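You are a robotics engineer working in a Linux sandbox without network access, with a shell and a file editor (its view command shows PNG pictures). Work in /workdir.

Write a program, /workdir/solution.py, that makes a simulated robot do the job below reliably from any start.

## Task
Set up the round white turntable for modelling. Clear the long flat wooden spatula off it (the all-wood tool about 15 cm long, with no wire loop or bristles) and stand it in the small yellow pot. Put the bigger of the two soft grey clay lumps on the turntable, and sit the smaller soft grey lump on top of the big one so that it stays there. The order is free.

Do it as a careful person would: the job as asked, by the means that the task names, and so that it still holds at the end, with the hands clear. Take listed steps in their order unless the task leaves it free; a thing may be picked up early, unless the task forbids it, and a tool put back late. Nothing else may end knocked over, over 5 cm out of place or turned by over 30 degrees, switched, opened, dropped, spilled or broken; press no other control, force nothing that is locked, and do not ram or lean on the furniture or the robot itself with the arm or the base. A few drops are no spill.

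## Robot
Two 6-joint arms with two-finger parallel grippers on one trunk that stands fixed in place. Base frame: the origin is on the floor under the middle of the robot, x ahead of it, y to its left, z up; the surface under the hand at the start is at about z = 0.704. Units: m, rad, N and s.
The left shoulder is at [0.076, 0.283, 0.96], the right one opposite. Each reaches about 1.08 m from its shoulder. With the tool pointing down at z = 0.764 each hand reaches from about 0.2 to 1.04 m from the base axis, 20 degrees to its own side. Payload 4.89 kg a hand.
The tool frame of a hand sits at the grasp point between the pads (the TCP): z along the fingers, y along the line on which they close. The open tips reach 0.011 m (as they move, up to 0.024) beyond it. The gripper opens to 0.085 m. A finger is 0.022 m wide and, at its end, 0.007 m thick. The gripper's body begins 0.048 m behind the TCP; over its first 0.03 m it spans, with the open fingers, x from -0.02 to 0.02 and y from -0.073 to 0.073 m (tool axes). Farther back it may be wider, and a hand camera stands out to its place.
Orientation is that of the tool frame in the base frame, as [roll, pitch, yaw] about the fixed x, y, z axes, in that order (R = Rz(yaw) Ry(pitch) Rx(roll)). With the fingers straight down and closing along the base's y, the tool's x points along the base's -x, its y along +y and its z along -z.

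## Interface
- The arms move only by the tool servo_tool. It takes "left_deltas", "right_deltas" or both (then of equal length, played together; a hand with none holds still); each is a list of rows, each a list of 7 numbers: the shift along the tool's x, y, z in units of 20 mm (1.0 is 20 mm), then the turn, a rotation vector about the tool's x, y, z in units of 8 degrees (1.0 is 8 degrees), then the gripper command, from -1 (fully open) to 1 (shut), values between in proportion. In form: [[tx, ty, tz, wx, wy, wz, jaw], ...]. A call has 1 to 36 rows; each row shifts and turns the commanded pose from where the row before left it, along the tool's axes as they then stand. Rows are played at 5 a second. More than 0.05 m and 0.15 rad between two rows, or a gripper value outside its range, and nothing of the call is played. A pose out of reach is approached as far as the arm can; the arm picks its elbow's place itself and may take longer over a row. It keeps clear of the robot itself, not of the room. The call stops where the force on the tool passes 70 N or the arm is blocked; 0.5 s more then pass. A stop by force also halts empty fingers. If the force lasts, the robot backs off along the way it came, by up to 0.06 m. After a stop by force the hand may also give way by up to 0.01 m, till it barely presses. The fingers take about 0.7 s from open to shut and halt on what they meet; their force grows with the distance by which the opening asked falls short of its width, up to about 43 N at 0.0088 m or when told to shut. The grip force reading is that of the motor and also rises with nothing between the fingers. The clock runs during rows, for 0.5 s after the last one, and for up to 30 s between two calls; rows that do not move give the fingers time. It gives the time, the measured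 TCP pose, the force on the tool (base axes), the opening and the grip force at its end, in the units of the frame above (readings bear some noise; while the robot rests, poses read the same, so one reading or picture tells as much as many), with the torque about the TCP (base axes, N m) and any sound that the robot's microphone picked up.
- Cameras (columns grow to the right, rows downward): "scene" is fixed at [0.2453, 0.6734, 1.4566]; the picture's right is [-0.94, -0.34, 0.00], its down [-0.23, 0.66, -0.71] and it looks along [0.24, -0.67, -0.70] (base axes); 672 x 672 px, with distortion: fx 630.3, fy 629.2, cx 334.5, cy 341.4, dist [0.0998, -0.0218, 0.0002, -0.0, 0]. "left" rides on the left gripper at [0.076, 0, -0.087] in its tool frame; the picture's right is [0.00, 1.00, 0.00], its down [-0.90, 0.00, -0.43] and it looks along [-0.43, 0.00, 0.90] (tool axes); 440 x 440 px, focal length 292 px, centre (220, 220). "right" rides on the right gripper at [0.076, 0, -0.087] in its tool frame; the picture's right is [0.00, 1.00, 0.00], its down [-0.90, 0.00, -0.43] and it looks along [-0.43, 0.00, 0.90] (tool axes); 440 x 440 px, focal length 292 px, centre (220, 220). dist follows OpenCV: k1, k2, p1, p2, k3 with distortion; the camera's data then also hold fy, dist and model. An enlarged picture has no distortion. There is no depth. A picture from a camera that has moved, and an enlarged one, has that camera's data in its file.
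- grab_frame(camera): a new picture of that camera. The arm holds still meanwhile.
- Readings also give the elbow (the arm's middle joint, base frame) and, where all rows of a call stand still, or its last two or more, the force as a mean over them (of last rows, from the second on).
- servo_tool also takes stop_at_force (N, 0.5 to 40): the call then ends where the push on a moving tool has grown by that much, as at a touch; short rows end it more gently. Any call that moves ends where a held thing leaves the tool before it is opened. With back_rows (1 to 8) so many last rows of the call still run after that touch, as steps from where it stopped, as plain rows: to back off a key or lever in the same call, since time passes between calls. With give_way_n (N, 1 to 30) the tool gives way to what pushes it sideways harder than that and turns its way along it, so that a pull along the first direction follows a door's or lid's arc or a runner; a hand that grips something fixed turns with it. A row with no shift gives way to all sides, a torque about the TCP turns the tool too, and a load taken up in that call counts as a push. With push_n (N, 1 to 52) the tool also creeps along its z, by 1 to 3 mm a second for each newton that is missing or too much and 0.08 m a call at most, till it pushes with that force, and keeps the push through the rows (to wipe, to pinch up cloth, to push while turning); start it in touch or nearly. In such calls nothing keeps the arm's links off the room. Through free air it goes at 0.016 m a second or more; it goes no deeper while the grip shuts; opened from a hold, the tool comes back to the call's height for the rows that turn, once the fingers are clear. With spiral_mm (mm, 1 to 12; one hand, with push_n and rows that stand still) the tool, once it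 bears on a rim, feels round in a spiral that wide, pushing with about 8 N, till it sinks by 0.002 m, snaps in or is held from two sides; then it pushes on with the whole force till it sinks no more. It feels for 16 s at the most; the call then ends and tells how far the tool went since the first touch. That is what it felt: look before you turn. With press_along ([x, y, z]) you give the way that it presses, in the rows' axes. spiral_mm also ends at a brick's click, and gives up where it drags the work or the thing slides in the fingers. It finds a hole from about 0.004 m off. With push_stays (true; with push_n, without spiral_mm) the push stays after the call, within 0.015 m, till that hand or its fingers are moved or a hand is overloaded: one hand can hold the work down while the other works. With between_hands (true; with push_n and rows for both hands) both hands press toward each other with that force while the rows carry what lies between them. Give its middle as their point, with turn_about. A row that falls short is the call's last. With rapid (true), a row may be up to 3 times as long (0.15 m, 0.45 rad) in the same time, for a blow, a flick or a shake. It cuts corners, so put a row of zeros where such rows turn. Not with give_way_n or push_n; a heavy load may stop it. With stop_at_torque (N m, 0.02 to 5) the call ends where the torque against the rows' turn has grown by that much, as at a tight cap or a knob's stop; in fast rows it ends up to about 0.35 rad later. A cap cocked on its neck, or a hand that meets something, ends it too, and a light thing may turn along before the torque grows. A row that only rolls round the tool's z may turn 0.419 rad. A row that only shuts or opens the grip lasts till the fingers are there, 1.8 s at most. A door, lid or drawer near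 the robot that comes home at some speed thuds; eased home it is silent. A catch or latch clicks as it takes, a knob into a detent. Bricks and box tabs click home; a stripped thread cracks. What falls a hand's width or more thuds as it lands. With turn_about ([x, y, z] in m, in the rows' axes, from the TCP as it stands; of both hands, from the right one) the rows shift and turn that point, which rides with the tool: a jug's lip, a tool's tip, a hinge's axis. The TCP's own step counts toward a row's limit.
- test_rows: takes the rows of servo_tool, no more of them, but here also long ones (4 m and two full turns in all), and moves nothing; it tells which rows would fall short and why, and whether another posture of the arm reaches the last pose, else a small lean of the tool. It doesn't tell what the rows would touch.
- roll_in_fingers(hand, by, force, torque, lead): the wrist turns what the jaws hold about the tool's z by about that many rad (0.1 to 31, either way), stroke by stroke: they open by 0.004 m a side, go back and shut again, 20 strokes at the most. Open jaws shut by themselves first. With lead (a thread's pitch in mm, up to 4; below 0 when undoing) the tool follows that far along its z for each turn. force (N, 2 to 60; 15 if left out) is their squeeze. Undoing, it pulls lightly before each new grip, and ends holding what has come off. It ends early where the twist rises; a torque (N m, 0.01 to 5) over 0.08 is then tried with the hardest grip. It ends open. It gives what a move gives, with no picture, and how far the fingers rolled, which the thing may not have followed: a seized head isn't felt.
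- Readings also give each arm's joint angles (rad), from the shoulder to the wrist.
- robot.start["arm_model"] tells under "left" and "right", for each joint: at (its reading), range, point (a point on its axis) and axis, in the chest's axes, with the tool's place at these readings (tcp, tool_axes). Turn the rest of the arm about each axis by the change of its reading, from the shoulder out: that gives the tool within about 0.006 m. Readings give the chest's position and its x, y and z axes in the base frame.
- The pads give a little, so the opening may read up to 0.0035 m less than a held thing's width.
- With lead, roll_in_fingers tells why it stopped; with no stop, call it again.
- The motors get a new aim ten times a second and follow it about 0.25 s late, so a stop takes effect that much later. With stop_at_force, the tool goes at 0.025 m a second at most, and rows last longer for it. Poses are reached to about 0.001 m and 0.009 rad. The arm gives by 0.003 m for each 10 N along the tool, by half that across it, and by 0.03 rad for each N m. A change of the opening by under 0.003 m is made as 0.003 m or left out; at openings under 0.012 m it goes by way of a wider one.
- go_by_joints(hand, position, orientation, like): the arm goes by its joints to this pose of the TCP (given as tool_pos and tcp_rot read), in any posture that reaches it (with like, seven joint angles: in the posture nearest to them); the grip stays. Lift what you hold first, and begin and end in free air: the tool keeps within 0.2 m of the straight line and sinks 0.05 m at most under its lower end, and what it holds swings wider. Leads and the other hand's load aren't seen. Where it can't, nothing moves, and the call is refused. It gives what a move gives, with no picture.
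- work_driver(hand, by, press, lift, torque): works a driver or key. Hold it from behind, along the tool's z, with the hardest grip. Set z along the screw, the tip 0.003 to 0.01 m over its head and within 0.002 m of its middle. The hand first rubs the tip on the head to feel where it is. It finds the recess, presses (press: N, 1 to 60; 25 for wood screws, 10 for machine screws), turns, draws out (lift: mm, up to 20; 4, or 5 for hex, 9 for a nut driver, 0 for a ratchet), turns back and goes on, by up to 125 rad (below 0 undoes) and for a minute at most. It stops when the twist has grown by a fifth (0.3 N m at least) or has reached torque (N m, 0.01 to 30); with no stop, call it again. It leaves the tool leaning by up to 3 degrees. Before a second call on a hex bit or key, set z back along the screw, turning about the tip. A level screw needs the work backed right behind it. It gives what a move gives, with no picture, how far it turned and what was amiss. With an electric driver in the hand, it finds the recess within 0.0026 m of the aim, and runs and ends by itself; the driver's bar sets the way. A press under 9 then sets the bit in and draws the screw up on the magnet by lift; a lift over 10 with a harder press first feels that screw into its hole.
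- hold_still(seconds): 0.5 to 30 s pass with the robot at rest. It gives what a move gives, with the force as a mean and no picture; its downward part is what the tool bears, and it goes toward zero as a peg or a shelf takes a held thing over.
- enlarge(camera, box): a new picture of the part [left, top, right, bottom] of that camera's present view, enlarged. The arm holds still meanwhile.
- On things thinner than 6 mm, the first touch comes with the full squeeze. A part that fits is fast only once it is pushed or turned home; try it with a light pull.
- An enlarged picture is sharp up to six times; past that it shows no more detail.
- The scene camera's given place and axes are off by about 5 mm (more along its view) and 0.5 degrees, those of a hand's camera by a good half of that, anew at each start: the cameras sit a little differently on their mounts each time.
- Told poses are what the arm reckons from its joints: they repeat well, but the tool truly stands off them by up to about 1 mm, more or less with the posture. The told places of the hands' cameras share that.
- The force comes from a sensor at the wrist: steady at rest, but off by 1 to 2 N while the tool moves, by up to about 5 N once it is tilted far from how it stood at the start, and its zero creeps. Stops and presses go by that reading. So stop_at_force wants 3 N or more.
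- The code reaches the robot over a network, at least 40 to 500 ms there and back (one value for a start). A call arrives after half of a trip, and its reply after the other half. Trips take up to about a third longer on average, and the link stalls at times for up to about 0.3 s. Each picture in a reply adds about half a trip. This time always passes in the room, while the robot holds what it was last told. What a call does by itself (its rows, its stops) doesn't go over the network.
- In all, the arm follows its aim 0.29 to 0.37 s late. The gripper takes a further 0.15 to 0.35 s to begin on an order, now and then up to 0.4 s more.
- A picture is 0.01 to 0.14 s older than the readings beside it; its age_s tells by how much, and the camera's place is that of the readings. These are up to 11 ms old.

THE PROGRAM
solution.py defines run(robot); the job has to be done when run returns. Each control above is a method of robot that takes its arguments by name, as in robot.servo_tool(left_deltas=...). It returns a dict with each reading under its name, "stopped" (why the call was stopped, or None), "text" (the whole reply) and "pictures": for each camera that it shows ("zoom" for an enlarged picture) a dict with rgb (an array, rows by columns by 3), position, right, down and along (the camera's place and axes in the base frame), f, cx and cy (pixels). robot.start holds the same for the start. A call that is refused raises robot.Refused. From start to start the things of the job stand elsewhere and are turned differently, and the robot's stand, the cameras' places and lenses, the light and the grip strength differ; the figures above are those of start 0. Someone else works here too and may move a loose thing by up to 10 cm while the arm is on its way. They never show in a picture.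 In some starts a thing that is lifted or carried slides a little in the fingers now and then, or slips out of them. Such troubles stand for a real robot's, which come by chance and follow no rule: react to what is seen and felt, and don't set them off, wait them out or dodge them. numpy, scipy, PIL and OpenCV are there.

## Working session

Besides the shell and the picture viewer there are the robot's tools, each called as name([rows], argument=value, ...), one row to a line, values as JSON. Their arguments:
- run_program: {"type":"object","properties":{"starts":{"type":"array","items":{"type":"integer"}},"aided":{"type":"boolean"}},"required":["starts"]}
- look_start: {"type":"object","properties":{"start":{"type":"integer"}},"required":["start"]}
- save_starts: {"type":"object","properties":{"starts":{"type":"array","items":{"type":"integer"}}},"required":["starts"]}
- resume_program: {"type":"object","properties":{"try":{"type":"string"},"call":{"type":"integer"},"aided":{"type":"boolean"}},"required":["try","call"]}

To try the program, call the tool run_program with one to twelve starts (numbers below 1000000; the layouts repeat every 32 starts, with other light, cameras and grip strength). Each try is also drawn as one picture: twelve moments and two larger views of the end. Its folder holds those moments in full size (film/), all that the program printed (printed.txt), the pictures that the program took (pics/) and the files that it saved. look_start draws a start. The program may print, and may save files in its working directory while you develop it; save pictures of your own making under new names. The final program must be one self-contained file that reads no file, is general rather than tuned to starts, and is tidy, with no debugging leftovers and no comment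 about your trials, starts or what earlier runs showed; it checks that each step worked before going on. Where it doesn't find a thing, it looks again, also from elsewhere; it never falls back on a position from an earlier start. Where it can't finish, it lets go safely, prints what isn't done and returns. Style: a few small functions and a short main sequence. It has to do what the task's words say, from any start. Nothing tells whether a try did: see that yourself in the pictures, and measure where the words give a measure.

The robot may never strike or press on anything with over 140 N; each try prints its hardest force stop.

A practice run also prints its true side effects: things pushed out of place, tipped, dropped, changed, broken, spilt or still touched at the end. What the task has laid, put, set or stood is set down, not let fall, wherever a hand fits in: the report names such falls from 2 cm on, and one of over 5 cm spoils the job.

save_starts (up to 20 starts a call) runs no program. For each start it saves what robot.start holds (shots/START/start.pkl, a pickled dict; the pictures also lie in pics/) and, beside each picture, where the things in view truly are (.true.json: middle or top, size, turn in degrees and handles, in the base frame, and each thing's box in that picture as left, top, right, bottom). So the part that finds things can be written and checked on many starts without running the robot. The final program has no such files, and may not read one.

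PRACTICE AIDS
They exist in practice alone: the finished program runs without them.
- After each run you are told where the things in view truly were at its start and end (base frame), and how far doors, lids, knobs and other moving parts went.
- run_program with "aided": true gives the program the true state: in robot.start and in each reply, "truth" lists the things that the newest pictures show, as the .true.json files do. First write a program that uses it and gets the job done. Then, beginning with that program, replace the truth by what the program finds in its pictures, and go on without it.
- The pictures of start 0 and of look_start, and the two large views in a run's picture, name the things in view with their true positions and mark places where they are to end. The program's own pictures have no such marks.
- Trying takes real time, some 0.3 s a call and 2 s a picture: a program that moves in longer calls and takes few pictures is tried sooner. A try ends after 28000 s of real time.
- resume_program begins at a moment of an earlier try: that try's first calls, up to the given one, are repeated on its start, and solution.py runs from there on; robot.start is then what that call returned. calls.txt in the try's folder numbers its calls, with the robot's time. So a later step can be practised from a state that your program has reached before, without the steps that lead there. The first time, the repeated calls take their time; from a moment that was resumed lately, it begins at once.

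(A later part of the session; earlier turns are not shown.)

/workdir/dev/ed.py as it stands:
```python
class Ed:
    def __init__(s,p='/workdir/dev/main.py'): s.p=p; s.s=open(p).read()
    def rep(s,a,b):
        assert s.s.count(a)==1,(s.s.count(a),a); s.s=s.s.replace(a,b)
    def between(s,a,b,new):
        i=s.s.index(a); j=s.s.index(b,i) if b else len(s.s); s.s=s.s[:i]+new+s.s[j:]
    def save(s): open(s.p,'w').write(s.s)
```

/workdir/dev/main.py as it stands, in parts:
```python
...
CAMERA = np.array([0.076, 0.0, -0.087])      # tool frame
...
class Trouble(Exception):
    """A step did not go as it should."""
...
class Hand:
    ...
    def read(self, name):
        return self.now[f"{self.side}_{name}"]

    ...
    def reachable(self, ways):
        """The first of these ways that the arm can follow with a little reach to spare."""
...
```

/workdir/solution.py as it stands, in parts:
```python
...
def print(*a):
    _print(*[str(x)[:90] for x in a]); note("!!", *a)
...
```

```bash
cd /workdir/dev && cat > t3.py <<'EOF'
from ed import Ed
e=Ed()
e.rep('''        raise Trouble("the fingers missed the spatula")
    hand.taken_at = hand.pose
''','''        raise Trouble("the fingers missed the spatula")
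    known["misses"].pop()
    hand.taken_at = hand.pose
''')
e.rep('''known["tries"].append(spatula["at"])''','''known["misses"].append(spatula["at"])  # until the pinch has worked''')
e.rep('''    tries = sum(norm(at - spatula["at"]) < 0.02 for at in known.setdefault("tries", []))
    hover, grip = hand.reachable(ways[tries % len(ways):] + ways)
''','''    misses = sum(norm(at - spatula["at"]) < 0.02 for at in known.setdefault("misses", []))
    hover, grip = hand.reachable(ways[misses % len(ways):] + ways)
''')
e.rep('''BODY = np.array([(0.0, y, z) for y in (-0.06, -0.03, 0.03, 0.06) for z in (-0.035, -0.06)] + [CAMERA])
''','''BODY = np.array([*product([0.0], [-0.06, -0.03, 0.03, 0.06], [-0.035, -0.06]), CAMERA])  # tool frame: the gripper
''')
e.save()
EOF
python3 t3.py; cat > mkfinal.sh <<'EOF'
#!/bin/sh
grep -v '# DEV$' /workdir/dev/main.py > /workdir/solution.py
EOF
chmod +x mkfinal.sh; ./mkfinal.sh; cd ..; awk 'length>120{print FILENAME": "FNR": "length}' solution.py; grep -n "note\|DEV" solution.py; wc -l solution.py; python3 - <<'EOF'
import ast,builtins
src=open('/workdir/solution.py').read(); t=ast.parse(src)
loads={n.id for n in ast.walk(t) if isinstance(n,ast.Name) and isinstance(n.ctx,ast.Load)}|{n.attr for n in ast.walk(t) if isinstance(n,ast.Attribute)}
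stores={n.id for n in ast.walk(t) if isinstance(n,ast.Name) and isinstance(n.ctx,ast.Store)}|{n.name for n in ast.walk(t) if isinstance(n,(ast.FunctionDef,ast.ClassDef))}|{a.asname or a.name for n in ast.walk(t) if isinstance(n,(ast.Import,ast.ImportFrom)) for a in n.names}
args={n.arg for n in ast.walk(t) if isinstance(n,ast.arg)}
print('unused',stores-loads); print('undefined',{n.id for n in ast.walk(t) if isinstance(n,ast.Name)}-stores-args-set(dir(builtins)))
EOF
sed -n '/^# -* the steps/,$p' solution.py
```

```text
676:    """Puts back what the hand holds, or notes where it lost it; then opens the hand and lifts it clear."""
722 solution.py
unused {'_', '__init__', 'run'}
undefined {'trouble'}
# ---------------------------------------------------------------- the steps

def get_bearings(hand, known):
    """Finds the things, and the camera's mounting error from opposite views straight down on a lump."""
    def big_lump(views, near):
        return find_lump(views, near, "big lump")

    at = search(hand, known, "big lump", big_lump)["at"]
    seen = [big_lump(hand.scan(at, 0.31, leans=(15,), heading=heading, count=1), at) for heading in (60, -120)]
    if not all(seen) or norm(seen[0]["at"] - seen[1]["at"]) > 0.025:
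        raise Trouble("the two views of the big lump differ")
    hand.camera_error += (seen[0]["at"] - seen[1]["at"]) / 2 @ axes(hand.pose)
    search(hand, known, "pot", find_pot)
    known["spatula"] = search(hand, known, "turntable", find_plate, count=3, spots=SEARCH[1:])["at"]
    return True


def spatula_grips(spatula):
    """Ways to pinch the spatula with the hand leaning along it, the handiest first: hover and grip poses."""
    near, far = sorted(spatula["ends"], key=lambda end: norm((end - SHOULDER)[:2]) - 3 * end[2])
    for side, direction in product((0, 8, -8), (far - near, near - far)):
        along = direction * [1, 1, abs(direction[2]) > 0.008] / norm(direction)
        pinch = spatula["at"] + (SPATULA / 2 - TIP_LENGTH) * along
        outward = np.sign(np.cross(along, pinch - SHOULDER)[2])
        grip = pose_with(CORNER, pinch, (bearing(along), -np.degrees(np.arcsin(along[2])) - SLANT, outward * side))
        yield shifted(grip, -0.07 * axes(grip)[:, 2]), grip


def clash(pose, known):
    """How deep the gripper's body would be in the turntable or the pot."""
    body, depths = pose[:3] + BODY @ axes(pose).T, [0.0]
    for top, radius in ((known["turntable"], PLATE_RADIUS), (known["pot"] + POT_HEIGHT * UP, POT_RADIUS)):
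        depths.extend(np.minimum(radius - norm((body - top)[:, :2], axis=1), top[2] - body[:, 2]) + 0.01)
    return max(depths)


def take_spatula(hand, known, spatula):
    """Pinches the spatula so that it can be tipped upright; in another way if that has failed here before."""
    ways = sorted(spatula_grips(spatula), key=lambda way: clash(way[1], known))
    misses = sum(norm(at - spatula["at"]) < 0.02 for at in known.setdefault("misses", []))
    hover, grip = hand.reachable(ways[misses % len(ways):] + ways)
    hand.gap = 0.045
    hand.travel(hover)
    view = hand.look()
    if nearest_bar(bars(view), project(view, spatula["ends"]))[1] > 20:
        raise Trouble("the spatula is no longer where it was")
    hand.gap = 0.028
    known["misses"].append(spatula["at"])  # until the pinch has worked
    if hand.play(hand.rows([shifted(grip, 0.014 * UP)], 0.005), stop_at_force=5):
        raise Trouble("something is in the way")
    if hand.lower(0.03, 4):
        hand.move(shifted(hand.pose, 0.0007 * UP))
    hand.grip(0.0)
    if not 0.002 < hand.read("opening") < 0.02:
        raise Trouble("the fingers missed the spatula")
    known["misses"].pop()
    hand.taken_at = hand.pose
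    hand.carry(shifted(hand.pose, 0.03 * UP), pace=0.01)


def watch_pot(hand, known, heading):
    """Brings the spatula beside the pot, for a picture that shows both."""
    for _ in range(3):
        expected = known["pot"]
        watch = pose_with(CAMERA + 0.29 * SIGHT, expected + 0.075 * toward(heading + 90), (heading, 15, 0))
        hand.carry(raised(hand.pose, watch[2]), watch)
        view = hand.look()
        pot = find_pot([view], expected)
        if not pot:
            break
        known["pot"] = pot["at"]
        if norm(pot["at"] - expected) < 0.02:
            return view
    del known["pot"]
    raise Trouble("the pot is no longer where it was")


def check_over_pot(hand, tip):
    """Between the fingers, just past the spatula's far end, the inside of the pot has to show."""
    view = hand.look()
    row = round(project(view, hand.pose[:3] + axes(hand.pose) @ tip)[1])
    if np.median(view["warmth"][row + 3:row + 15, 205:236].max(1)) < 0.7:
        raise Trouble("the spatula is not over the pot")


def pot_spatula(hand, known):
    """Stands the held spatula against the pot's wall, where it leans least and its foot stays put."""
    heading, lean = 80.0, 8.7
    pitch, tip = spatula_in_hand(hand, watch_pot(hand, known, heading))
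    above = pose_with(tip, known["pot"] + (POT_HEIGHT + 0.015) * UP, (heading, 90 - lean - pitch, 0))
    hand.carry(raised(np.r_[hand.pose[:3], above[3:]], above[2] + 0.02), shifted(above, 0.02 * UP), above)
    check_over_pot(hand, tip)
    if hand.lower(POT_HEIGHT - 0.01, 3, pace=0.005) or not hand.lower(0.04, 3, pace=0.002):
        raise Trouble("the spatula did not reach the pot's floor")
    check_over_pot(hand, tip)
    at_wall = shifted(hand.pose, 0.0015 * UP - POT_FLOOR_RADIUS * toward(heading))
    hand.carry(at_wall, pace=0.004)
    hand.move(shifted(hand.pose, 0.001 * toward(heading)))
    hand.lower(0.006, 3, pace=0.0006)
    hand.release(hand.read("opening") + 0.007)
    hand.release(0.045)
    hand.move(shifted(hand.pose, -0.08 * axes(hand.pose)[:, 2]), pace=0.02)
    hand.gap, known["spatula"] = OPEN, known["pot"]


def stand_spatula(hand, known):
    """True if the spatula is seen standing in the pot; else it is put there. The other steps work alike."""
    if "pot" not in known:
        search(hand, known, "pot", find_pot)
    if norm((known["spatula"] - known["pot"])[:2]) < 0.08:
        for heading in (-80, -40):
            views = hand.scan(known["pot"] + 0.08 * UP, 0.32, leans=(-25, -10), heading=heading)
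            spatula = find_spatula(views, known["pot"])
            if spatula and spatula["stands"]:
                return True
    spatula = search(hand, known, "spatula", find_spatula, count=3)
    if not spatula["stands"]:
        take_spatula(hand, known, spatula)
        pot_spatula(hand, known)
    return spatula["stands"]


def lump_grip(lump, pot):
    """The heading to take a lump with, its width and the place: between steep flanks, clear of its neighbours."""
    outline, crown, others = (lump[part] - lump["at"] for part in ("cells", "crown", "others"))
    options = []
    for heading in range(-150, 91, 3):
        ahead, across = toward(heading), toward(heading + 90)
        span, upper = (np.r_[0.0, part[abs(part @ ahead) < 0.013] @ across] for part in (outline, crown))
        crowd = ((abs(others @ ahead) < 0.025) & (abs(others @ across) < np.ptp(span) / 2 + 0.035)).sum()
        outermost = lump["at"] + np.array([-0.08 * ahead, 0.06 * across, -0.06 * across])
        room = norm((outermost - pot)[:, :2], axis=1).min()
        flank = max(span.max() - upper.max(), upper.min() - span.min())
        cost = (np.ptp(span) + np.ptp(outline @ across) + flank + 2e-4 * crowd + max(0.0, 0.08 - room)
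                + 10 * max(0.0, np.ptp(span) - 0.081) + 2e-5 * abs(heading + 30))
        options.append((cost, heading, np.ptp(span), lump["at"] + (span.max() + span.min()) / 2 * across))
    return min(options, key=lambda option: option[0])[1:]


def take_lump(hand, known, name, lump):
    """Takes a lump low down, squeezing step by step until the clay bears the grip that it needs."""
    heading, width, at = lump_grip(lump, known.get("pot", SHOULDER))
    hand.gap = min(OPEN, width + 0.025)
    hand.travel(np.r_[at + (0.05 + finger_length(hand.gap)) * UP, heading, 0, 0])
    if "heights" not in lump:
        again = find_lump([hand.look()], at, name)
        if not again or norm(again["cells"].mean(0) - lump["cells"].mean(0)) > 0.012:
            raise Trouble(f"the {name} is no longer where it was")
    hand.lower(0.055, 4, pace=0.004)
    floor = hand.pose[2] - finger_length(hand.gap)
    if floor > at[2] + 0.008:
        raise Trouble(f"a finger came down on the {name}")
    for gap in np.arange(width - 0.008, 0.55 * width, -0.004):
        hand.move(np.r_[at[:2], floor + 0.0025 + finger_length(gap), heading, 0, 0])
        hand.grip(gap)
        if hand.read("gripper_force") > LUMP_GRIP[name] + hand.losses:
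            break
    hand.taken_at = hand.pose
    hand.carry(shifted(hand.pose, 0.015 * UP), pace=0.004)
    hand.carry(shifted(hand.pose, 0.03 * UP), pace=0.01)


def set_down(hand, at, press):
    """Brings the held lump over a place and lowers it until it bears."""
    above = np.r_[at + (0.018 + finger_length(hand.gap)) * UP, hand.pose[3], 0, 0]
    hand.carry(raised(hand.pose, above[2]), raised(above, hand.pose[2]), above)
    if not hand.lower(0.03, press, pace=0.002):
        raise Trouble("the lump met nothing to sit on")
    hand.release(hand.gap + 0.03)
    hand.move(shifted(hand.pose, 0.06 * UP), pace=0.01)
    hand.gap = OPEN


def locate_lump(hand, known, name):
    """A close look at a lump, be it on the turntable or off it."""
    plate, before = known["turntable"], known["base"]["heights"] if "base" in known else None

    def on_plate(point):
        return norm((point - plate)[:2]) < PLATE_RADIUS

    def finder(views, near):
        return (on_plate(near) and find_on_plate(views, plate, name, before)) or find_lump(views, near, name)

    for _ in range(3):
        if name in known:
            at = np.r_[known[name][:2], plate[2] if on_plate(known[name]) else TABLE]
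            lump = finder(hand.scan(at, 0.25 if on_plate(at) else 0.31), at)
            if lump:
                known[name] = lump["at"]
                if norm((lump["at"] - at)[:2]) < 0.025:
                    return lump
                continue
        search(hand, known, name, finder, count=3 if name in known else 1)
    raise Trouble(f"the {name} was not found")


def place_big_lump(hand, known):
    """Once it is seen on the turntable, the big lump is the base, which the next step keeps an eye on."""
    if "base" in known:
        return True
    search(hand, known, "turntable", find_plate, count=3)
    lump = locate_lump(hand, known, "big lump")
    if "heights" in lump and norm((lump["at"] - known["turntable"])[:2]) < 0.06:
        known["base"] = lump
        return True
    take_lump(hand, known, "big lump", lump)
    set_down(hand, known["turntable"], 4)
    known["big lump"] = known["turntable"]


def seat_on(lump):
    """The broad crown of a lump."""
    heights, seen = np.nan_to_num(lump["heights"]), np.isfinite(lump["heights"]).astype(float)
    smooth = ndi.gaussian_filter(heights, 9) / (ndi.gaussian_filter(seen, 9) + 0.02)
    best = smooth[lump["region"]].argmax()
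    return lump["cells"][best] + ndi.median_filter(heights, 7)[lump["region"]][best] * UP


def place_small_lump(hand, known):
    """Presses the small lump lightly onto the base, unless something already stands well above it."""
    if "base" not in known:
        return False
    plate, base = known["turntable"], known["base"]
    seat, (_, heights) = seat_on(base), relief(hand.scan(base["at"], 0.25), plate, PLATE_RADIUS)
    if regions(heights > seat[2] - plate[2] + 0.014, 13):
        return True
    if np.nanmedian(abs(heights - base["heights"])[base["region"]]) > 0.004:
        del known["base"]
        raise Trouble("the big lump is no longer where it was")
    lump = locate_lump(hand, known, "small lump")
    if lump["at"][2] > plate[2] + 0.018:
        return True
    take_lump(hand, known, "small lump", lump)
    set_down(hand, seat, 5)
    known["small lump"] = seat


def recover(hand, known, name):
    """Puts back what the hand holds, or notes where it lost it; then opens the hand and lifts it clear."""
    if hand.taken_at is not None and not hand.holds():
        known[name], hand.taken_at = np.r_[hand.pose[:2], TABLE + 0.04], None
        hand.losses += 1
    if hand.taken_at is not None:
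        if norm((hand.pose - hand.taken_at)[:3]) > 0.04:
            above = shifted(hand.taken_at, 0.03 * UP)
            hand.move(raised(hand.pose, CLEAR), raised(above, CLEAR), above, pace=0.025)
        hand.lower(0.045, 4)
    hand.release(hand.gap + 0.03)
    hand.move(raised(hand.pose, CLEAR), pace=0.02)
    hand.gap = OPEN
    hand.move(HOME)


def achieve(hand, known, name, step):
    """Repeats a step until it sees its aim met."""
    troubled = False
    for _ in range(8):
        try:
            if troubled:
                recover(hand, known, name)
                troubled = False
            if step(hand, known):
                return True
        except (Trouble, hand.robot.Refused) as trouble:
            print(f"{name}: {trouble}")
            troubled = True
    with suppress(Trouble, hand.robot.Refused):
        recover(hand, known, name)
    return False


def run(robot):
    idle, hand, known = Hand(robot, "right"), Hand(robot, "left"), {}
    with suppress(Trouble, robot.Refused):
        idle.move(raised(idle.pose, TABLE + 0.38), PARKED)
    if not achieve(hand, known, "bearings", get_bearings):
        print("Nothing is done: the things were not all found.")
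        return
    steps = {"spatula": stand_spatula, "big lump": place_big_lump, "small lump": place_small_lump}
    for _ in range(2):  # the second round sees that all still holds, and mends what does not
        done = {name: achieve(hand, known, name, step) for name, step in steps.items()}
    with suppress(Trouble, robot.Refused):
        hand.travel(HOME)
    for name in done:
        print(f"The {name} is in its place." if done[name] else f"Not done: the {name} is not in its place.")
```

```bash
cd /workdir && wc -l solution.py && cat solution.py
```

```text
722 solution.py
"""Sets up the turntable: spatula into the pot, big lump on the turntable, small lump on the big one.

The left hand does the work and its camera does the looking. A pose is [x, y, z, heading, lean, side]
in metres and degrees; with all angles zero the fingers point down and close along the base's y.
"""
from contextlib import suppress
from itertools import product

import cv2
import numpy as np
from numpy.linalg import norm
from scipy import ndimage as ndi
from scipy.optimize import least_squares
from scipy.spatial import KDTree
from scipy.spatial.transform import Rotation

UP = np.array([0.0, 0.0, 1.0])
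TABLE = 0.704                                # rough height of the work top
CLEAR = TABLE + 0.23                         # an empty hand travels at this height or above
SHOULDER = np.array([0.06, 0.42, 0.0])       # axis about which the left arm swings
OPEN = 0.085
CAMERA = np.array([0.076, 0.0, -0.087])      # tool frame
SIGHT = np.array([-0.259, 0.0, 0.966])       # tool frame: a line of sight that the fingers leave free
CORNER = np.array([0.009, 0.0, 0.0215])      # tool frame: where a leaning hand pinches the spatula
BODY = np.array([*product([0.0], [-0.06, -0.03, 0.03, 0.06], [-0.035, -0.06]), CAMERA])  # tool frame: the gripper
SEARCH = [(0.45, -0.08), (0.75, 0.08), (0.6, 0.0), (0.4, 0.15), (0.4, -0.3), (0.7, 0.28)]
SPATULA, PLATE_RADIUS = 0.15, 0.133
SLANT, TIP_LENGTH = 25.0, 0.095              # the pinched spatula's pitch, and its length beyond the pinch
POT_HEIGHT, POT_RADIUS, POT_FLOOR_RADIUS = 0.061, 0.034, 0.0205
LUMP_AREA = {"big lump": (0.0027, 0.009), "small lump": (0.0006, 0.0024)}
LUMP_GRIP = {"big lump": 7.5, "small lump": 4.0}
LUMP_HEIGHT = 0.046                          # neither lump is taller
HOME = np.array([0.55, 0.1, TABLE + 0.27, -30.0, 0.0, 0.0])
PARKED = np.array([0.4, -0.62, TABLE + 0.42, 0.0, 0.0, 0.0])


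class Trouble(Exception):
    """A step did not go as it should."""


# ---------------------------------------------------------------- moving

def axes(pose):
    """The tool's axes for a pose, or for its three angles."""
    return Rotation.from_euler("ZYX", pose[-3:], degrees=True).as_matrix() @ np.diag([-1.0, 1.0, -1.0])


def pose_with(tool_point, at, angles):
    """The pose that brings a point of the tool frame to a place."""
    return np.r_[at - axes(angles) @ tool_point, angles]


def shifted(pose, by):
    return pose + np.r_[by, 0.0, 0.0, 0.0]


def raised(pose, height):
    return shifted(pose, max(0.0, height - pose[2]) * UP)


def bearing(vector):
    return np.degrees(np.arctan2(vector[1], vector[0]))


def toward(heading):
    return np.array([np.cos(np.radians(heading)), np.sin(np.radians(heading)), 0.0])


def finger_length(gap):
    """How far the fingertips reach beyond the TCP at an opening."""
    return np.sqrt(0.057 ** 2 - (gap / 2 - 0.006) ** 2) - 0.033


class Hand:
    def __init__(self, robot, side):
        self.robot, self.side, self.now = robot, side, robot.start
        self.gap = OPEN
        self.taken_at = None             # where the held thing was picked up
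        self.losses = 0
        self.camera_error = np.zeros(3)  # tool frame
        self.grey = gripper_grey(robot.start["pictures"][side])

    def read(self, name):
        return self.now[f"{self.side}_{name}"]

    @property
    def pose(self):
        turn = Rotation.from_euler("xyz", self.read("tcp_rot")) * Rotation.from_euler("y", np.pi)
        return np.r_[self.read("tool_pos"), turn.as_euler("ZYX", degrees=True)]

    def rows(self, way, pace, swing=7.5):
        rows, here = [], self.pose
        for goal in way:
            count = int(max(norm((goal - here)[:3]) / pace, norm((goal - here)[3:]) / swing)) + 1
            steps = np.linspace(here, goal, count + 1)
            for a, b in zip(steps, steps[1:]):
                turn = Rotation.from_matrix(axes(a).T @ axes(b)).as_rotvec(degrees=True)
                rows.append(np.r_[(b - a)[:3] @ axes(a) / 0.02, turn / 8, 1 - 2 * self.gap / OPEN].tolist())
            here = goal
        return rows

    def play(self, rows, **options):
        """Plays rows; True if they ended at a touch that was asked for."""
        for first in range(0, len(rows), 36):
            self.now = self.robot.servo_tool(**{self.side + "_deltas": rows[first:first + 36]}, **options)
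            why = self.now["stopped"] or ""
            if "as much as was asked" in why:
                return True
            if "out of reach" in self.now["text"]:
                raise Trouble("the hand fell short of its aim")
            if why and (self.taken_at is not None or "left the tool" not in why):  # clay shifts as it is squeezed
                raise Trouble(why)
        return False

    def move(self, *way, pace=0.04):
        self.play(self.rows(way, pace))
        if norm((self.pose - way[-1])[:3]) > 0.008:
            raise Trouble("the hand fell short of its aim")

    def travel(self, pose):
        self.move(raised(self.pose, CLEAR), raised(pose, CLEAR), pose)

    def lower(self, depth, force, pace=0.003):
        """Goes down gently; True if it met something on the way."""
        return self.play(self.rows([shifted(self.pose, -depth * UP)], pace), stop_at_force=force)

    def grip(self, gap):
        self.gap = float(np.clip(gap, 0.0, OPEN))
        self.play([[0.0] * 6 + [1 - 2 * self.gap / OPEN]])

    def holds(self):
        """Whether the thing taken is still in the fingers; tightens a grip that has gone slack."""
        if self.read("gripper_force") < 2.0:
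            self.grip(self.gap - 0.004)
        return self.read("gripper_force") > 1.2 and self.read("opening") > 0.002

    def carry(self, *way, pace=0.025):
        self.move(*way, pace=pace)
        if not self.holds():
            raise Trouble("the fingers are empty")

    def release(self, gap):
        self.taken_at = None
        self.grip(gap)

    def reachable(self, ways):
        """The first of these ways that the arm can follow with a little reach to spare."""
        for way in ways:
            farther = [shifted(pose, 0.008 * toward(bearing(pose[:3] - SHOULDER))) for pose in way]
            reply = self.robot.test_rows(**{self.side + "_deltas": self.rows(farther, 0.2, 30)})
            if "every row is in reach" in reply["text"]:
                return way
        raise Trouble("a place is out of reach")

    def look(self):
        view = dict(self.robot.grab_frame(camera=self.side)["pictures"][self.side])
        view["position"] = view["position"] + axes(self.pose) @ self.camera_error
        return prepared(view, self.grey, self.gap if self.taken_at is None else 0.0)

    def scan(self, point, distance, leans=(15, 0, -12, -25), heading=None, count=3):
        """Pictures of a point: two from the sides for depth, then one from the middle."""
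        heading = bearing(point - SHOULDER) if heading is None else heading
        places = [(-0.1, 0.17, 0.0), (-0.1, -0.17, 0.0), (0.0, 0.0, 0.0)][-count:]
        way = self.reachable([pose_with(CAMERA + distance * (SIGHT + place), point, (heading, lean, 0))
                              for place in places] for lean in leans)
        views = []
        for pose in way:
            (self.move if views else self.travel)(pose)
            views.append(self.look())
        return views


# ---------------------------------------------------------------- seeing

def gripper_grey(view):
    """The colour of the open gripper in the picture's lower corners: the white reference."""
    return np.concatenate([view["rgb"][385:435, 5:45], view["rgb"][385:435, 395:435]]).mean((0, 1)) + 4


def prepared(view, grey, gap):
    """Adds a picture's light, its colours, and which pixels the gripper and its load leave free."""
    rgb = cv2.GaussianBlur(view["rgb"].astype(np.float32), (0, 0), 0.8) + 4
    red, green, blue = np.moveaxis(np.log(rgb / grey.astype(np.float32)), 2, 0)
    row, column = np.indices(red.shape)
    if gap:
        free = (row < 250) | ((abs(column - 220) < 1200 * gap) & (row < 410))
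    else:
        free = (row < 215) | ((abs(column - 220) > 105) & (row < 295))
    return dict(view, light=rgb.mean(2), warmth=red - blue, redness=red - green, free=free.astype(np.float32))


def project(view, points):
    offset = points - view["position"]
    flat = np.stack([offset @ view["right"], offset @ view["down"]], -1) / (offset @ view["along"])[..., None]
    return flat * view["f"] + [view["cx"] - 0.5, view["cy"] - 0.5]


def rays(view, pixels):
    flat = (pixels - [view["cx"] - 0.5, view["cy"] - 0.5]) / view["f"]
    return view["along"] + flat @ np.array([view["right"], view["down"]])


def grid(centre, half):
    """Millimetre cells on a level plane around a point."""
    steps = np.arange(-half, half, 0.001)
    return centre + np.stack(np.meshgrid(steps, steps, [0.0], indexing="ij"), -1)[:, :, 0]


def sample(view, cells, *images):
    pixels = project(view, cells).astype(np.float32)
    return [cv2.remap(image, pixels, None, cv2.INTER_LINEAR) for image in images]


def disc(width):
    return cv2.getStructuringElement(cv2.MORPH_ELLIPSE, (width, width))


def regions(mask, width):
    """The filled parts of a mask that are at least so many cells wide."""
    solid = cv2.morphologyEx(ndi.binary_fill_holes(mask).astype(np.uint8), cv2.MORPH_OPEN, disc(width))
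    labels, count = ndi.label(solid)
    return [labels == label for label in range(1, count + 1)]


def around(region, width):
    return (cv2.dilate(region.astype(np.uint8), disc(2 * width + 1)) > 0) & ~region


def mismatch(views, cells, rises):
    """How badly the views' textures agree at each cell, for each height over it; 1 where unseen."""
    textures = []
    for view in views:
        detail = np.log(view["light"]) - cv2.GaussianBlur(np.log(view["light"]), (0, 0), 4)
        textures.append(detail / np.sqrt(cv2.GaussianBlur(detail ** 2, (0, 0), 4) + 1e-4))
    costs = []
    for rise in rises:
        seen, free = np.stack([sample(v, cells + rise * UP, t, v["free"]) for v, t in zip(views, textures)], 1)
        spread, power = (cv2.GaussianBlur(a, (0, 0), 3) for a in (seen.var(0), (seen ** 2).mean(0)))
        costs.append(np.where(free.min(0) > 0.99, spread / (power + 1e-3), 1.0))
    return np.array(costs)


def level(views, cells, where):
    """The height of a flat surface."""
    rises = np.arange(TABLE - 0.03, TABLE + 0.11, 0.001) - cells[0, 0, 2]
    costs = mismatch(views, cells, rises)[:, where]
    return cells[0, 0, 2] + rises[np.nanargmin(np.where(costs == 1.0, 0.6, costs).mean(1))]


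def relief(views, centre, radius):
    """The cells of a level disc, and how high things stand on each; NaN where that isn't seen."""
    cells, rises = grid(centre, radius), np.arange(-0.004, 0.08, 0.001)
    costs = mismatch(views, cells, rises)
    heights = cv2.medianBlur(rises[costs.argmin(0)].astype(np.float32), 5)
    return cells, np.where((costs.min(0) < 0.3) & (norm(cells - centre, axis=2) < radius), heights, np.nan)


def body(cells, heights):
    """Of a lump that stands on these cells: its middle by mass, and the cells under its upper half."""
    heights = np.clip(np.nan_to_num(heights), 0.002, LUMP_HEIGHT)
    return {"at": np.average(cells, axis=0, weights=heights), "crown": cells[heights > np.percentile(heights, 90) / 2]}


def top_view(view, centre):
    """Cells around a point, their light, warmth and redness, and which of them show the dark work top."""
    cells = grid(centre, min(0.33, 0.7 * norm(centre - view["position"])))
    light, warmth, redness, free = sample(view, cells, *(view[k] for k in ("light", "warmth", "redness", "free")))
    free = free > 0.99
    dark = free & (light < 2 * np.percentile(light[free], 30)) & (abs(warmth + 0.1) < 0.2) & (abs(redness) < 0.15)
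    return cells, np.where(free, light, 0), np.where(free, warmth, -1), redness, dark


def widest_circle(region, cells):
    depth = ndi.distance_transform_edt(np.pad(region, 1))[1:-1, 1:-1]
    return cells[depth > 0.9 * depth.max()].mean(0), depth.max() * 0.001


def find_plate(views, near):
    """The middle of the turntable's top: a wide bright disc."""
    cells, light, _, redness, _ = top_view(views[-1], near)
    bright = ndi.binary_fill_holes((light > 0.55 * np.percentile(light, 97)) & (redness > -0.1))
    centre, radius = widest_circle(bright, cells)
    if 0.6 < radius / PLATE_RADIUS < 1.3:
        cells = grid(centre, 0.08)
        return {"at": np.r_[centre[:2], level(views, cells, norm(cells - centre, axis=2) < 0.08)]}


def find_pot(views, near):
    """The foot of the pot: a yellow disc of the right size, its rim maybe washed out, over the dark top."""
    cells, light, warmth, redness, dark = top_view(views[-1], np.r_[near[:2], TABLE + POT_HEIGHT])
    for core in regions((warmth > 0.85) & (redness > 0.05), 15):
        pale = around(core, 25) & ((warmth > 0.2) | (light > 200)) & (redness > -0.1)
        whole = next(region for region in regions(core | pale, 15) if (region & core).any())
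        centre, radius = widest_circle(whole, cells)
        if abs(radius - POT_RADIUS) < 0.006 and dark[around(whole, 15)].mean() > 0.35:
            return {"at": np.r_[centre[:2], TABLE]}


def find_lump(views, near, name):
    """A lump on the dark top or the green board: its outline's cells and those of its neighbours."""
    cells, light, warmth, redness, dark = top_view(views[-1], np.r_[near[:2], TABLE + 0.012])
    if not dark.any():
        return None
    stands_out = np.log((light + 1) / np.median(light[dark])) + 2 * (warmth - np.median(warmth[dark])) > 0.8
    things = stands_out & (redness > -0.1) & (light > 0)
    ground, found = dark | (redness < -0.1), []
    for region in regions(things & ~around(warmth > 0.7, 3) & (warmth < 0.7), 13):
        rim, (least, most) = around(region, 12), LUMP_AREA[name]
        long, wide = sorted(cv2.minAreaRect(np.argwhere(region).astype(np.float32))[1])[::-1]
        if (least < region.sum() * 1e-6 < most and long < 2.6 * wide and (light[around(region, 3)] > 0).all()
                and 0.03 < np.median(warmth[region]) < 0.42 and ground[rim].mean() > 0.55):
            found.append((norm(cells[region].mean(0) - near) - 0.3 * dark[rim].mean(), region))
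    if not found:
        return None
    region = min(found, key=lambda entry: entry[0])[1]
    lump = {"at": np.r_[cells[region].mean(0)[:2], TABLE], "cells": cells[region],
            "others": cells[ndi.binary_opening(things & ~region, iterations=3)]}
    if len(views) > 1:
        close = grid(lump["at"], 0.07)
        floor = level(views, close, norm(close - lump["at"], axis=2) > 0.7 * np.sqrt(region.sum()) * 0.001)
        close, heights = relief(views, np.r_[lump["at"][:2], floor], 0.07)
        inside = KDTree(lump["cells"][:, :2]).query(close[..., :2])[0] < 0.001
        if abs(floor - TABLE) > 0.018 or (heights[inside] > 0.012).mean() < 0.2:
            return None
        lump.update(body(close[inside], heights[inside]))
< truncated lines 328-407 >
...iew, pose[:3] + axes(pose) @ CORNER)[1])
    own = np.median(warmth[pinch_row - 40:pinch_row].max(1))
    wood = (warmth > np.interp(light, [90, 250], [0.75 * own, 0.1])) & (warmth < own + 0.4)  # highlights are pale
    labels, _ = ndi.label(ndi.binary_opening(wood))
    pinched = np.isin(labels, labels[pinch_row - 70:pinch_row + 45, 14:27]) & (labels > 0)  # a smudge may part it
    pinched[pinch_row] = True
    rows = np.flatnonzero(pinched.any(1))[[0, -1]]

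    def ends(angle, length):
        return CORNER + np.outer([length - SPATULA, length], [-np.cos(np.radians(angle)), 0, np.sin(np.radians(angle))])

    def misfit(guess):
        seen = project(view, pose[:3] + ends(*guess) @ axes(pose).T)[:, 1]
        return np.r_[seen - rows, 0.2 * (guess[0] - SLANT), 200 * (guess[1] - TIP_LENGTH)]

    fit = least_squares(misfit, [SLANT, TIP_LENGTH], x_scale=[1, 0.001])
    if own < 0.25 or abs(fit.fun[:2]).max() > 6 or not 5 < fit.x[0] < 75 or not 0.075 < fit.x[1] < 0.14:
        raise Trouble("the spatula has shifted too far in the fingers")
    return fit.x[0], ends(*fit.x)[1]


def search(hand, known, name, finder, count=1, spots=SEARCH):
    """Looks where a thing was last seen in this run, then all over the bench, from two heights."""
    looks = [(known[name], distance) for distance in (0.43, 0.34) if name in known]
    looks += [(np.r_[spot, TABLE + 0.04], distance) for distance in (0.43, 0.34) for spot in spots]
    for spot, distance in looks:
        thing = finder(hand.scan(spot, distance, count=count), spot)
        if thing:
            known[name] = thing["at"]
            return thing
    raise Trouble(f"the {name} was not found")


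# ---------------------------------------------------------------- the steps

def get_bearings(hand, known):
    """Finds the things, and the camera's mounting error from opposite views straight down on a lump."""
    def big_lump(views, near):
        return find_lump(views, near, "big lump")

    at = search(hand, known, "big lump", big_lump)["at"]
    seen = [big_lump(hand.scan(at, 0.31, leans=(15,), heading=heading, count=1), at) for heading in (60, -120)]
    if not all(seen) or norm(seen[0]["at"] - seen[1]["at"]) > 0.025:
        raise Trouble("the two views of the big lump differ")
    hand.camera_error += (seen[0]["at"] - seen[1]["at"]) / 2 @ axes(hand.pose)
    search(hand, known, "pot", find_pot)
    known["spatula"] = search(hand, known, "turntable", find_plate, count=3, spots=SEARCH[1:])["at"]
    return True


def spatula_grips(spatula):
    """Ways to pinch the spatula with the hand leaning along it, the handiest first: hover and grip poses."""
    near, far = sorted(spatula["ends"], key=lambda end: norm((end - SHOULDER)[:2]) - 3 * end[2])
    for side, direction in product((0, 8, -8), (far - near, near - far)):
        along = direction * [1, 1, abs(direction[2]) > 0.008] / norm(direction)
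        pinch = spatula["at"] + (SPATULA / 2 - TIP_LENGTH) * along
        outward = np.sign(np.cross(along, pinch - SHOULDER)[2])
        grip = pose_with(CORNER, pinch, (bearing(along), -np.degrees(np.arcsin(along[2])) - SLANT, outward * side))
        yield shifted(grip, -0.07 * axes(grip)[:, 2]), grip


def clash(pose, known):
    """How deep the gripper's body would be in the turntable or the pot."""
    body, depths = pose[:3] + BODY @ axes(pose).T, [0.0]
    for top, radius in ((known["turntable"], PLATE_RADIUS), (known["pot"] + POT_HEIGHT * UP, POT_RADIUS)):
        depths.extend(np.minimum(radius - norm((body - top)[:, :2], axis=1), top[2] - body[:, 2]) + 0.01)
    return max(depths)


def take_spatula(hand, known, spatula):
    """Pinches the spatula so that it can be tipped upright; in another way if that has failed here before."""
    ways = sorted(spatula_grips(spatula), key=lambda way: clash(way[1], known))
    misses = sum(norm(at - spatula["at"]) < 0.02 for at in known.setdefault("misses", []))
    hover, grip = hand.reachable(ways[misses % len(ways):] + ways)
    hand.gap = 0.045
    hand.travel(hover)
    view = hand.look()
    if nearest_bar(bars(view), project(view, spatula["ends"]))[1] > 20:
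        raise Trouble("the spatula is no longer where it was")
    hand.gap = 0.028
    known["misses"].append(spatula["at"])  # until the pinch has worked
    if hand.play(hand.rows([shifted(grip, 0.014 * UP)], 0.005), stop_at_force=5):
        raise Trouble("something is in the way")
    if hand.lower(0.03, 4):
        hand.move(shifted(hand.pose, 0.0007 * UP))
    hand.grip(0.0)
    if not 0.002 < hand.read("opening") < 0.02:
        raise Trouble("the fingers missed the spatula")
    known["misses"].pop()
    hand.taken_at = hand.pose
    hand.carry(shifted(hand.pose, 0.03 * UP), pace=0.01)


def watch_pot(hand, known, heading):
    """Brings the spatula beside the pot, for a picture that shows both."""
    for _ in range(3):
        expected = known["pot"]
        watch = pose_with(CAMERA + 0.29 * SIGHT, expected + 0.075 * toward(heading + 90), (heading, 15, 0))
        hand.carry(raised(hand.pose, watch[2]), watch)
        view = hand.look()
        pot = find_pot([view], expected)
        if not pot:
            break
        known["pot"] = pot["at"]
        if norm(pot["at"] - expected) < 0.02:
            return view
    del known["pot"]
    raise Trouble("the pot is no longer where it was")


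def check_over_pot(hand, tip):
    """Between the fingers, just past the spatula's far end, the inside of the pot has to show."""
    view = hand.look()
    row = round(project(view, hand.pose[:3] + axes(hand.pose) @ tip)[1])
    if np.median(view["warmth"][row + 3:row + 15, 205:236].max(1)) < 0.7:
        raise Trouble("the spatula is not over the pot")


def pot_spatula(hand, known):
    """Stands the held spatula against the pot's wall, where it leans least and its foot stays put."""
    heading, lean = 80.0, 8.7
    pitch, tip = spatula_in_hand(hand, watch_pot(hand, known, heading))
    above = pose_with(tip, known["pot"] + (POT_HEIGHT + 0.015) * UP, (heading, 90 - lean - pitch, 0))
    hand.carry(raised(np.r_[hand.pose[:3], above[3:]], above[2] + 0.02), shifted(above, 0.02 * UP), above)
    check_over_pot(hand, tip)
    if hand.lower(POT_HEIGHT - 0.01, 3, pace=0.005) or not hand.lower(0.04, 3, pace=0.002):
        raise Trouble("the spatula did not reach the pot's floor")
    check_over_pot(hand, tip)
    at_wall = shifted(hand.pose, 0.0015 * UP - POT_FLOOR_RADIUS * toward(heading))
    hand.carry(at_wall, pace=0.004)
    hand.move(shifted(hand.pose, 0.001 * toward(heading)))
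    hand.lower(0.006, 3, pace=0.0006)
    hand.release(hand.read("opening") + 0.007)
    hand.release(0.045)
    hand.move(shifted(hand.pose, -0.08 * axes(hand.pose)[:, 2]), pace=0.02)
    hand.gap, known["spatula"] = OPEN, known["pot"]


def stand_spatula(hand, known):
    """True if the spatula is seen standing in the pot; else it is put there. The other steps work alike."""
    if "pot" not in known:
        search(hand, known, "pot", find_pot)
    if norm((known["spatula"] - known["pot"])[:2]) < 0.08:
        for heading in (-80, -40):
            views = hand.scan(known["pot"] + 0.08 * UP, 0.32, leans=(-25, -10), heading=heading)
            spatula = find_spatula(views, known["pot"])
            if spatula and spatula["stands"]:
                return True
    spatula = search(hand, known, "spatula", find_spatula, count=3)
    if not spatula["stands"]:
        take_spatula(hand, known, spatula)
        pot_spatula(hand, known)
    return spatula["stands"]


def lump_grip(lump, pot):
    """The heading to take a lump with, its width and the place: between steep flanks, clear of its neighbours."""
    outline, crown, others = (lump[part] - lump["at"] for part in ("cells", "crown", "others"))
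    options = []
    for heading in range(-150, 91, 3):
        ahead, across = toward(heading), toward(heading + 90)
        span, upper = (np.r_[0.0, part[abs(part @ ahead) < 0.013] @ across] for part in (outline, crown))
        crowd = ((abs(others @ ahead) < 0.025) & (abs(others @ across) < np.ptp(span) / 2 + 0.035)).sum()
        outermost = lump["at"] + np.array([-0.08 * ahead, 0.06 * across, -0.06 * across])
        room = norm((outermost - pot)[:, :2], axis=1).min()
        flank = max(span.max() - upper.max(), upper.min() - span.min())
        cost = (np.ptp(span) + np.ptp(outline @ across) + flank + 2e-4 * crowd + max(0.0, 0.08 - room)
                + 10 * max(0.0, np.ptp(span) - 0.081) + 2e-5 * abs(heading + 30))
        options.append((cost, heading, np.ptp(span), lump["at"] + (span.max() + span.min()) / 2 * across))
    return min(options, key=lambda option: option[0])[1:]


def take_lump(hand, known, name, lump):
    """Takes a lump low down, squeezing step by step until the clay bears the grip that it needs."""
    heading, width, at = lump_grip(lump, known.get("pot", SHOULDER))
    hand.gap = min(OPEN, width + 0.025)
    hand.travel(np.r_[at + (0.05 + finger_length(hand.gap)) * UP, heading, 0, 0])
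    if "heights" not in lump:
        again = find_lump([hand.look()], at, name)
        if not again or norm(again["cells"].mean(0) - lump["cells"].mean(0)) > 0.012:
            raise Trouble(f"the {name} is no longer where it was")
    hand.lower(0.055, 4, pace=0.004)
    floor = hand.pose[2] - finger_length(hand.gap)
    if floor > at[2] + 0.008:
        raise Trouble(f"a finger came down on the {name}")
    for gap in np.arange(width - 0.008, 0.55 * width, -0.004):
        hand.move(np.r_[at[:2], floor + 0.0025 + finger_length(gap), heading, 0, 0])
        hand.grip(gap)
        if hand.read("gripper_force") > LUMP_GRIP[name] + hand.losses:
            break
    hand.taken_at = hand.pose
    hand.carry(shifted(hand.pose, 0.015 * UP), pace=0.004)
    hand.carry(shifted(hand.pose, 0.03 * UP), pace=0.01)


def set_down(hand, at, press):
    """Brings the held lump over a place and lowers it until it bears."""
    above = np.r_[at + (0.018 + finger_length(hand.gap)) * UP, hand.pose[3], 0, 0]
    hand.carry(raised(hand.pose, above[2]), raised(above, hand.pose[2]), above)
    if not hand.lower(0.03, press, pace=0.002):
        raise Trouble("the lump met nothing to sit on")
    hand.release(hand.gap + 0.03)
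    hand.move(shifted(hand.pose, 0.06 * UP), pace=0.01)
    hand.gap = OPEN


def locate_lump(hand, known, name):
    """A close look at a lump, be it on the turntable or off it."""
    plate, before = known["turntable"], known["base"]["heights"] if "base" in known else None

    def on_plate(point):
        return norm((point - plate)[:2]) < PLATE_RADIUS

    def finder(views, near):
        return (on_plate(near) and find_on_plate(views, plate, name, before)) or find_lump(views, near, name)

    for _ in range(3):
        if name in known:
            at = np.r_[known[name][:2], plate[2] if on_plate(known[name]) else TABLE]
            lump = finder(hand.scan(at, 0.25 if on_plate(at) else 0.31), at)
            if lump:
                known[name] = lump["at"]
                if norm((lump["at"] - at)[:2]) < 0.025:
                    return lump
                continue
        search(hand, known, name, finder, count=3 if name in known else 1)
    raise Trouble(f"the {name} was not found")


def place_big_lump(hand, known):
    """Once it is seen on the turntable, the big lump is the base, which the next step keeps an eye on."""
    if "base" in known:
        return True
    search(hand, known, "turntable", find_plate, count=3)
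    lump = locate_lump(hand, known, "big lump")
    if "heights" in lump and norm((lump["at"] - known["turntable"])[:2]) < 0.06:
        known["base"] = lump
        return True
    take_lump(hand, known, "big lump", lump)
    set_down(hand, known["turntable"], 4)
    known["big lump"] = known["turntable"]


def seat_on(lump):
    """The broad crown of a lump."""
    heights, seen = np.nan_to_num(lump["heights"]), np.isfinite(lump["heights"]).astype(float)
    smooth = ndi.gaussian_filter(heights, 9) / (ndi.gaussian_filter(seen, 9) + 0.02)
    best = smooth[lump["region"]].argmax()
    return lump["cells"][best] + ndi.median_filter(heights, 7)[lump["region"]][best] * UP


def place_small_lump(hand, known):
    """Presses the small lump lightly onto the base, unless something already stands well above it."""
    if "base" not in known:
        return False
    plate, base = known["turntable"], known["base"]
    seat, (_, heights) = seat_on(base), relief(hand.scan(base["at"], 0.25), plate, PLATE_RADIUS)
    if regions(heights > seat[2] - plate[2] + 0.014, 13):
        return True
    if np.nanmedian(abs(heights - base["heights"])[base["region"]]) > 0.004:
        del known["base"]
        raise Trouble("the big lump is no longer where it was")
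    lump = locate_lump(hand, known, "small lump")
    if lump["at"][2] > plate[2] + 0.018:
        return True
    take_lump(hand, known, "small lump", lump)
    set_down(hand, seat, 5)
    known["small lump"] = seat


def recover(hand, known, name):
    """Puts back what the hand holds, or notes where it lost it; then opens the hand and lifts it clear."""
    if hand.taken_at is not None and not hand.holds():
        known[name], hand.taken_at = np.r_[hand.pose[:2], TABLE + 0.04], None
        hand.losses += 1
    if hand.taken_at is not None:
        if norm((hand.pose - hand.taken_at)[:3]) > 0.04:
            above = shifted(hand.taken_at, 0.03 * UP)
            hand.move(raised(hand.pose, CLEAR), raised(above, CLEAR), above, pace=0.025)
        hand.lower(0.045, 4)
    hand.release(hand.gap + 0.03)
    hand.move(raised(hand.pose, CLEAR), pace=0.02)
    hand.gap = OPEN
    hand.move(HOME)


def achieve(hand, known, name, step):
    """Repeats a step until it sees its aim met."""
    troubled = False
    for _ in range(8):
        try:
            if troubled:
                recover(hand, known, name)
                troubled = False
            if step(hand, known):
                return True
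        except (Trouble, hand.robot.Refused) as trouble:
            print(f"{name}: {trouble}")
            troubled = True
    with suppress(Trouble, hand.robot.Refused):
        recover(hand, known, name)
    return False


def run(robot):
    idle, hand, known = Hand(robot, "right"), Hand(robot, "left"), {}
    with suppress(Trouble, robot.Refused):
        idle.move(raised(idle.pose, TABLE + 0.38), PARKED)
    if not achieve(hand, known, "bearings", get_bearings):
        print("Nothing is done: the things were not all found.")
        return
    steps = {"spatula": stand_spatula, "big lump": place_big_lump, "small lump": place_small_lump}
    for _ in range(2):  # the second round sees that all still holds, and mends what does not
        done = {name: achieve(hand, known, name, step) for name, step in steps.items()}
    with suppress(Trouble, robot.Refused):
        hand.travel(HOME)
    for name in done:
        print(f"The {name} is in its place." if done[name] else f"Not done: the {name} is not in its place.")
```

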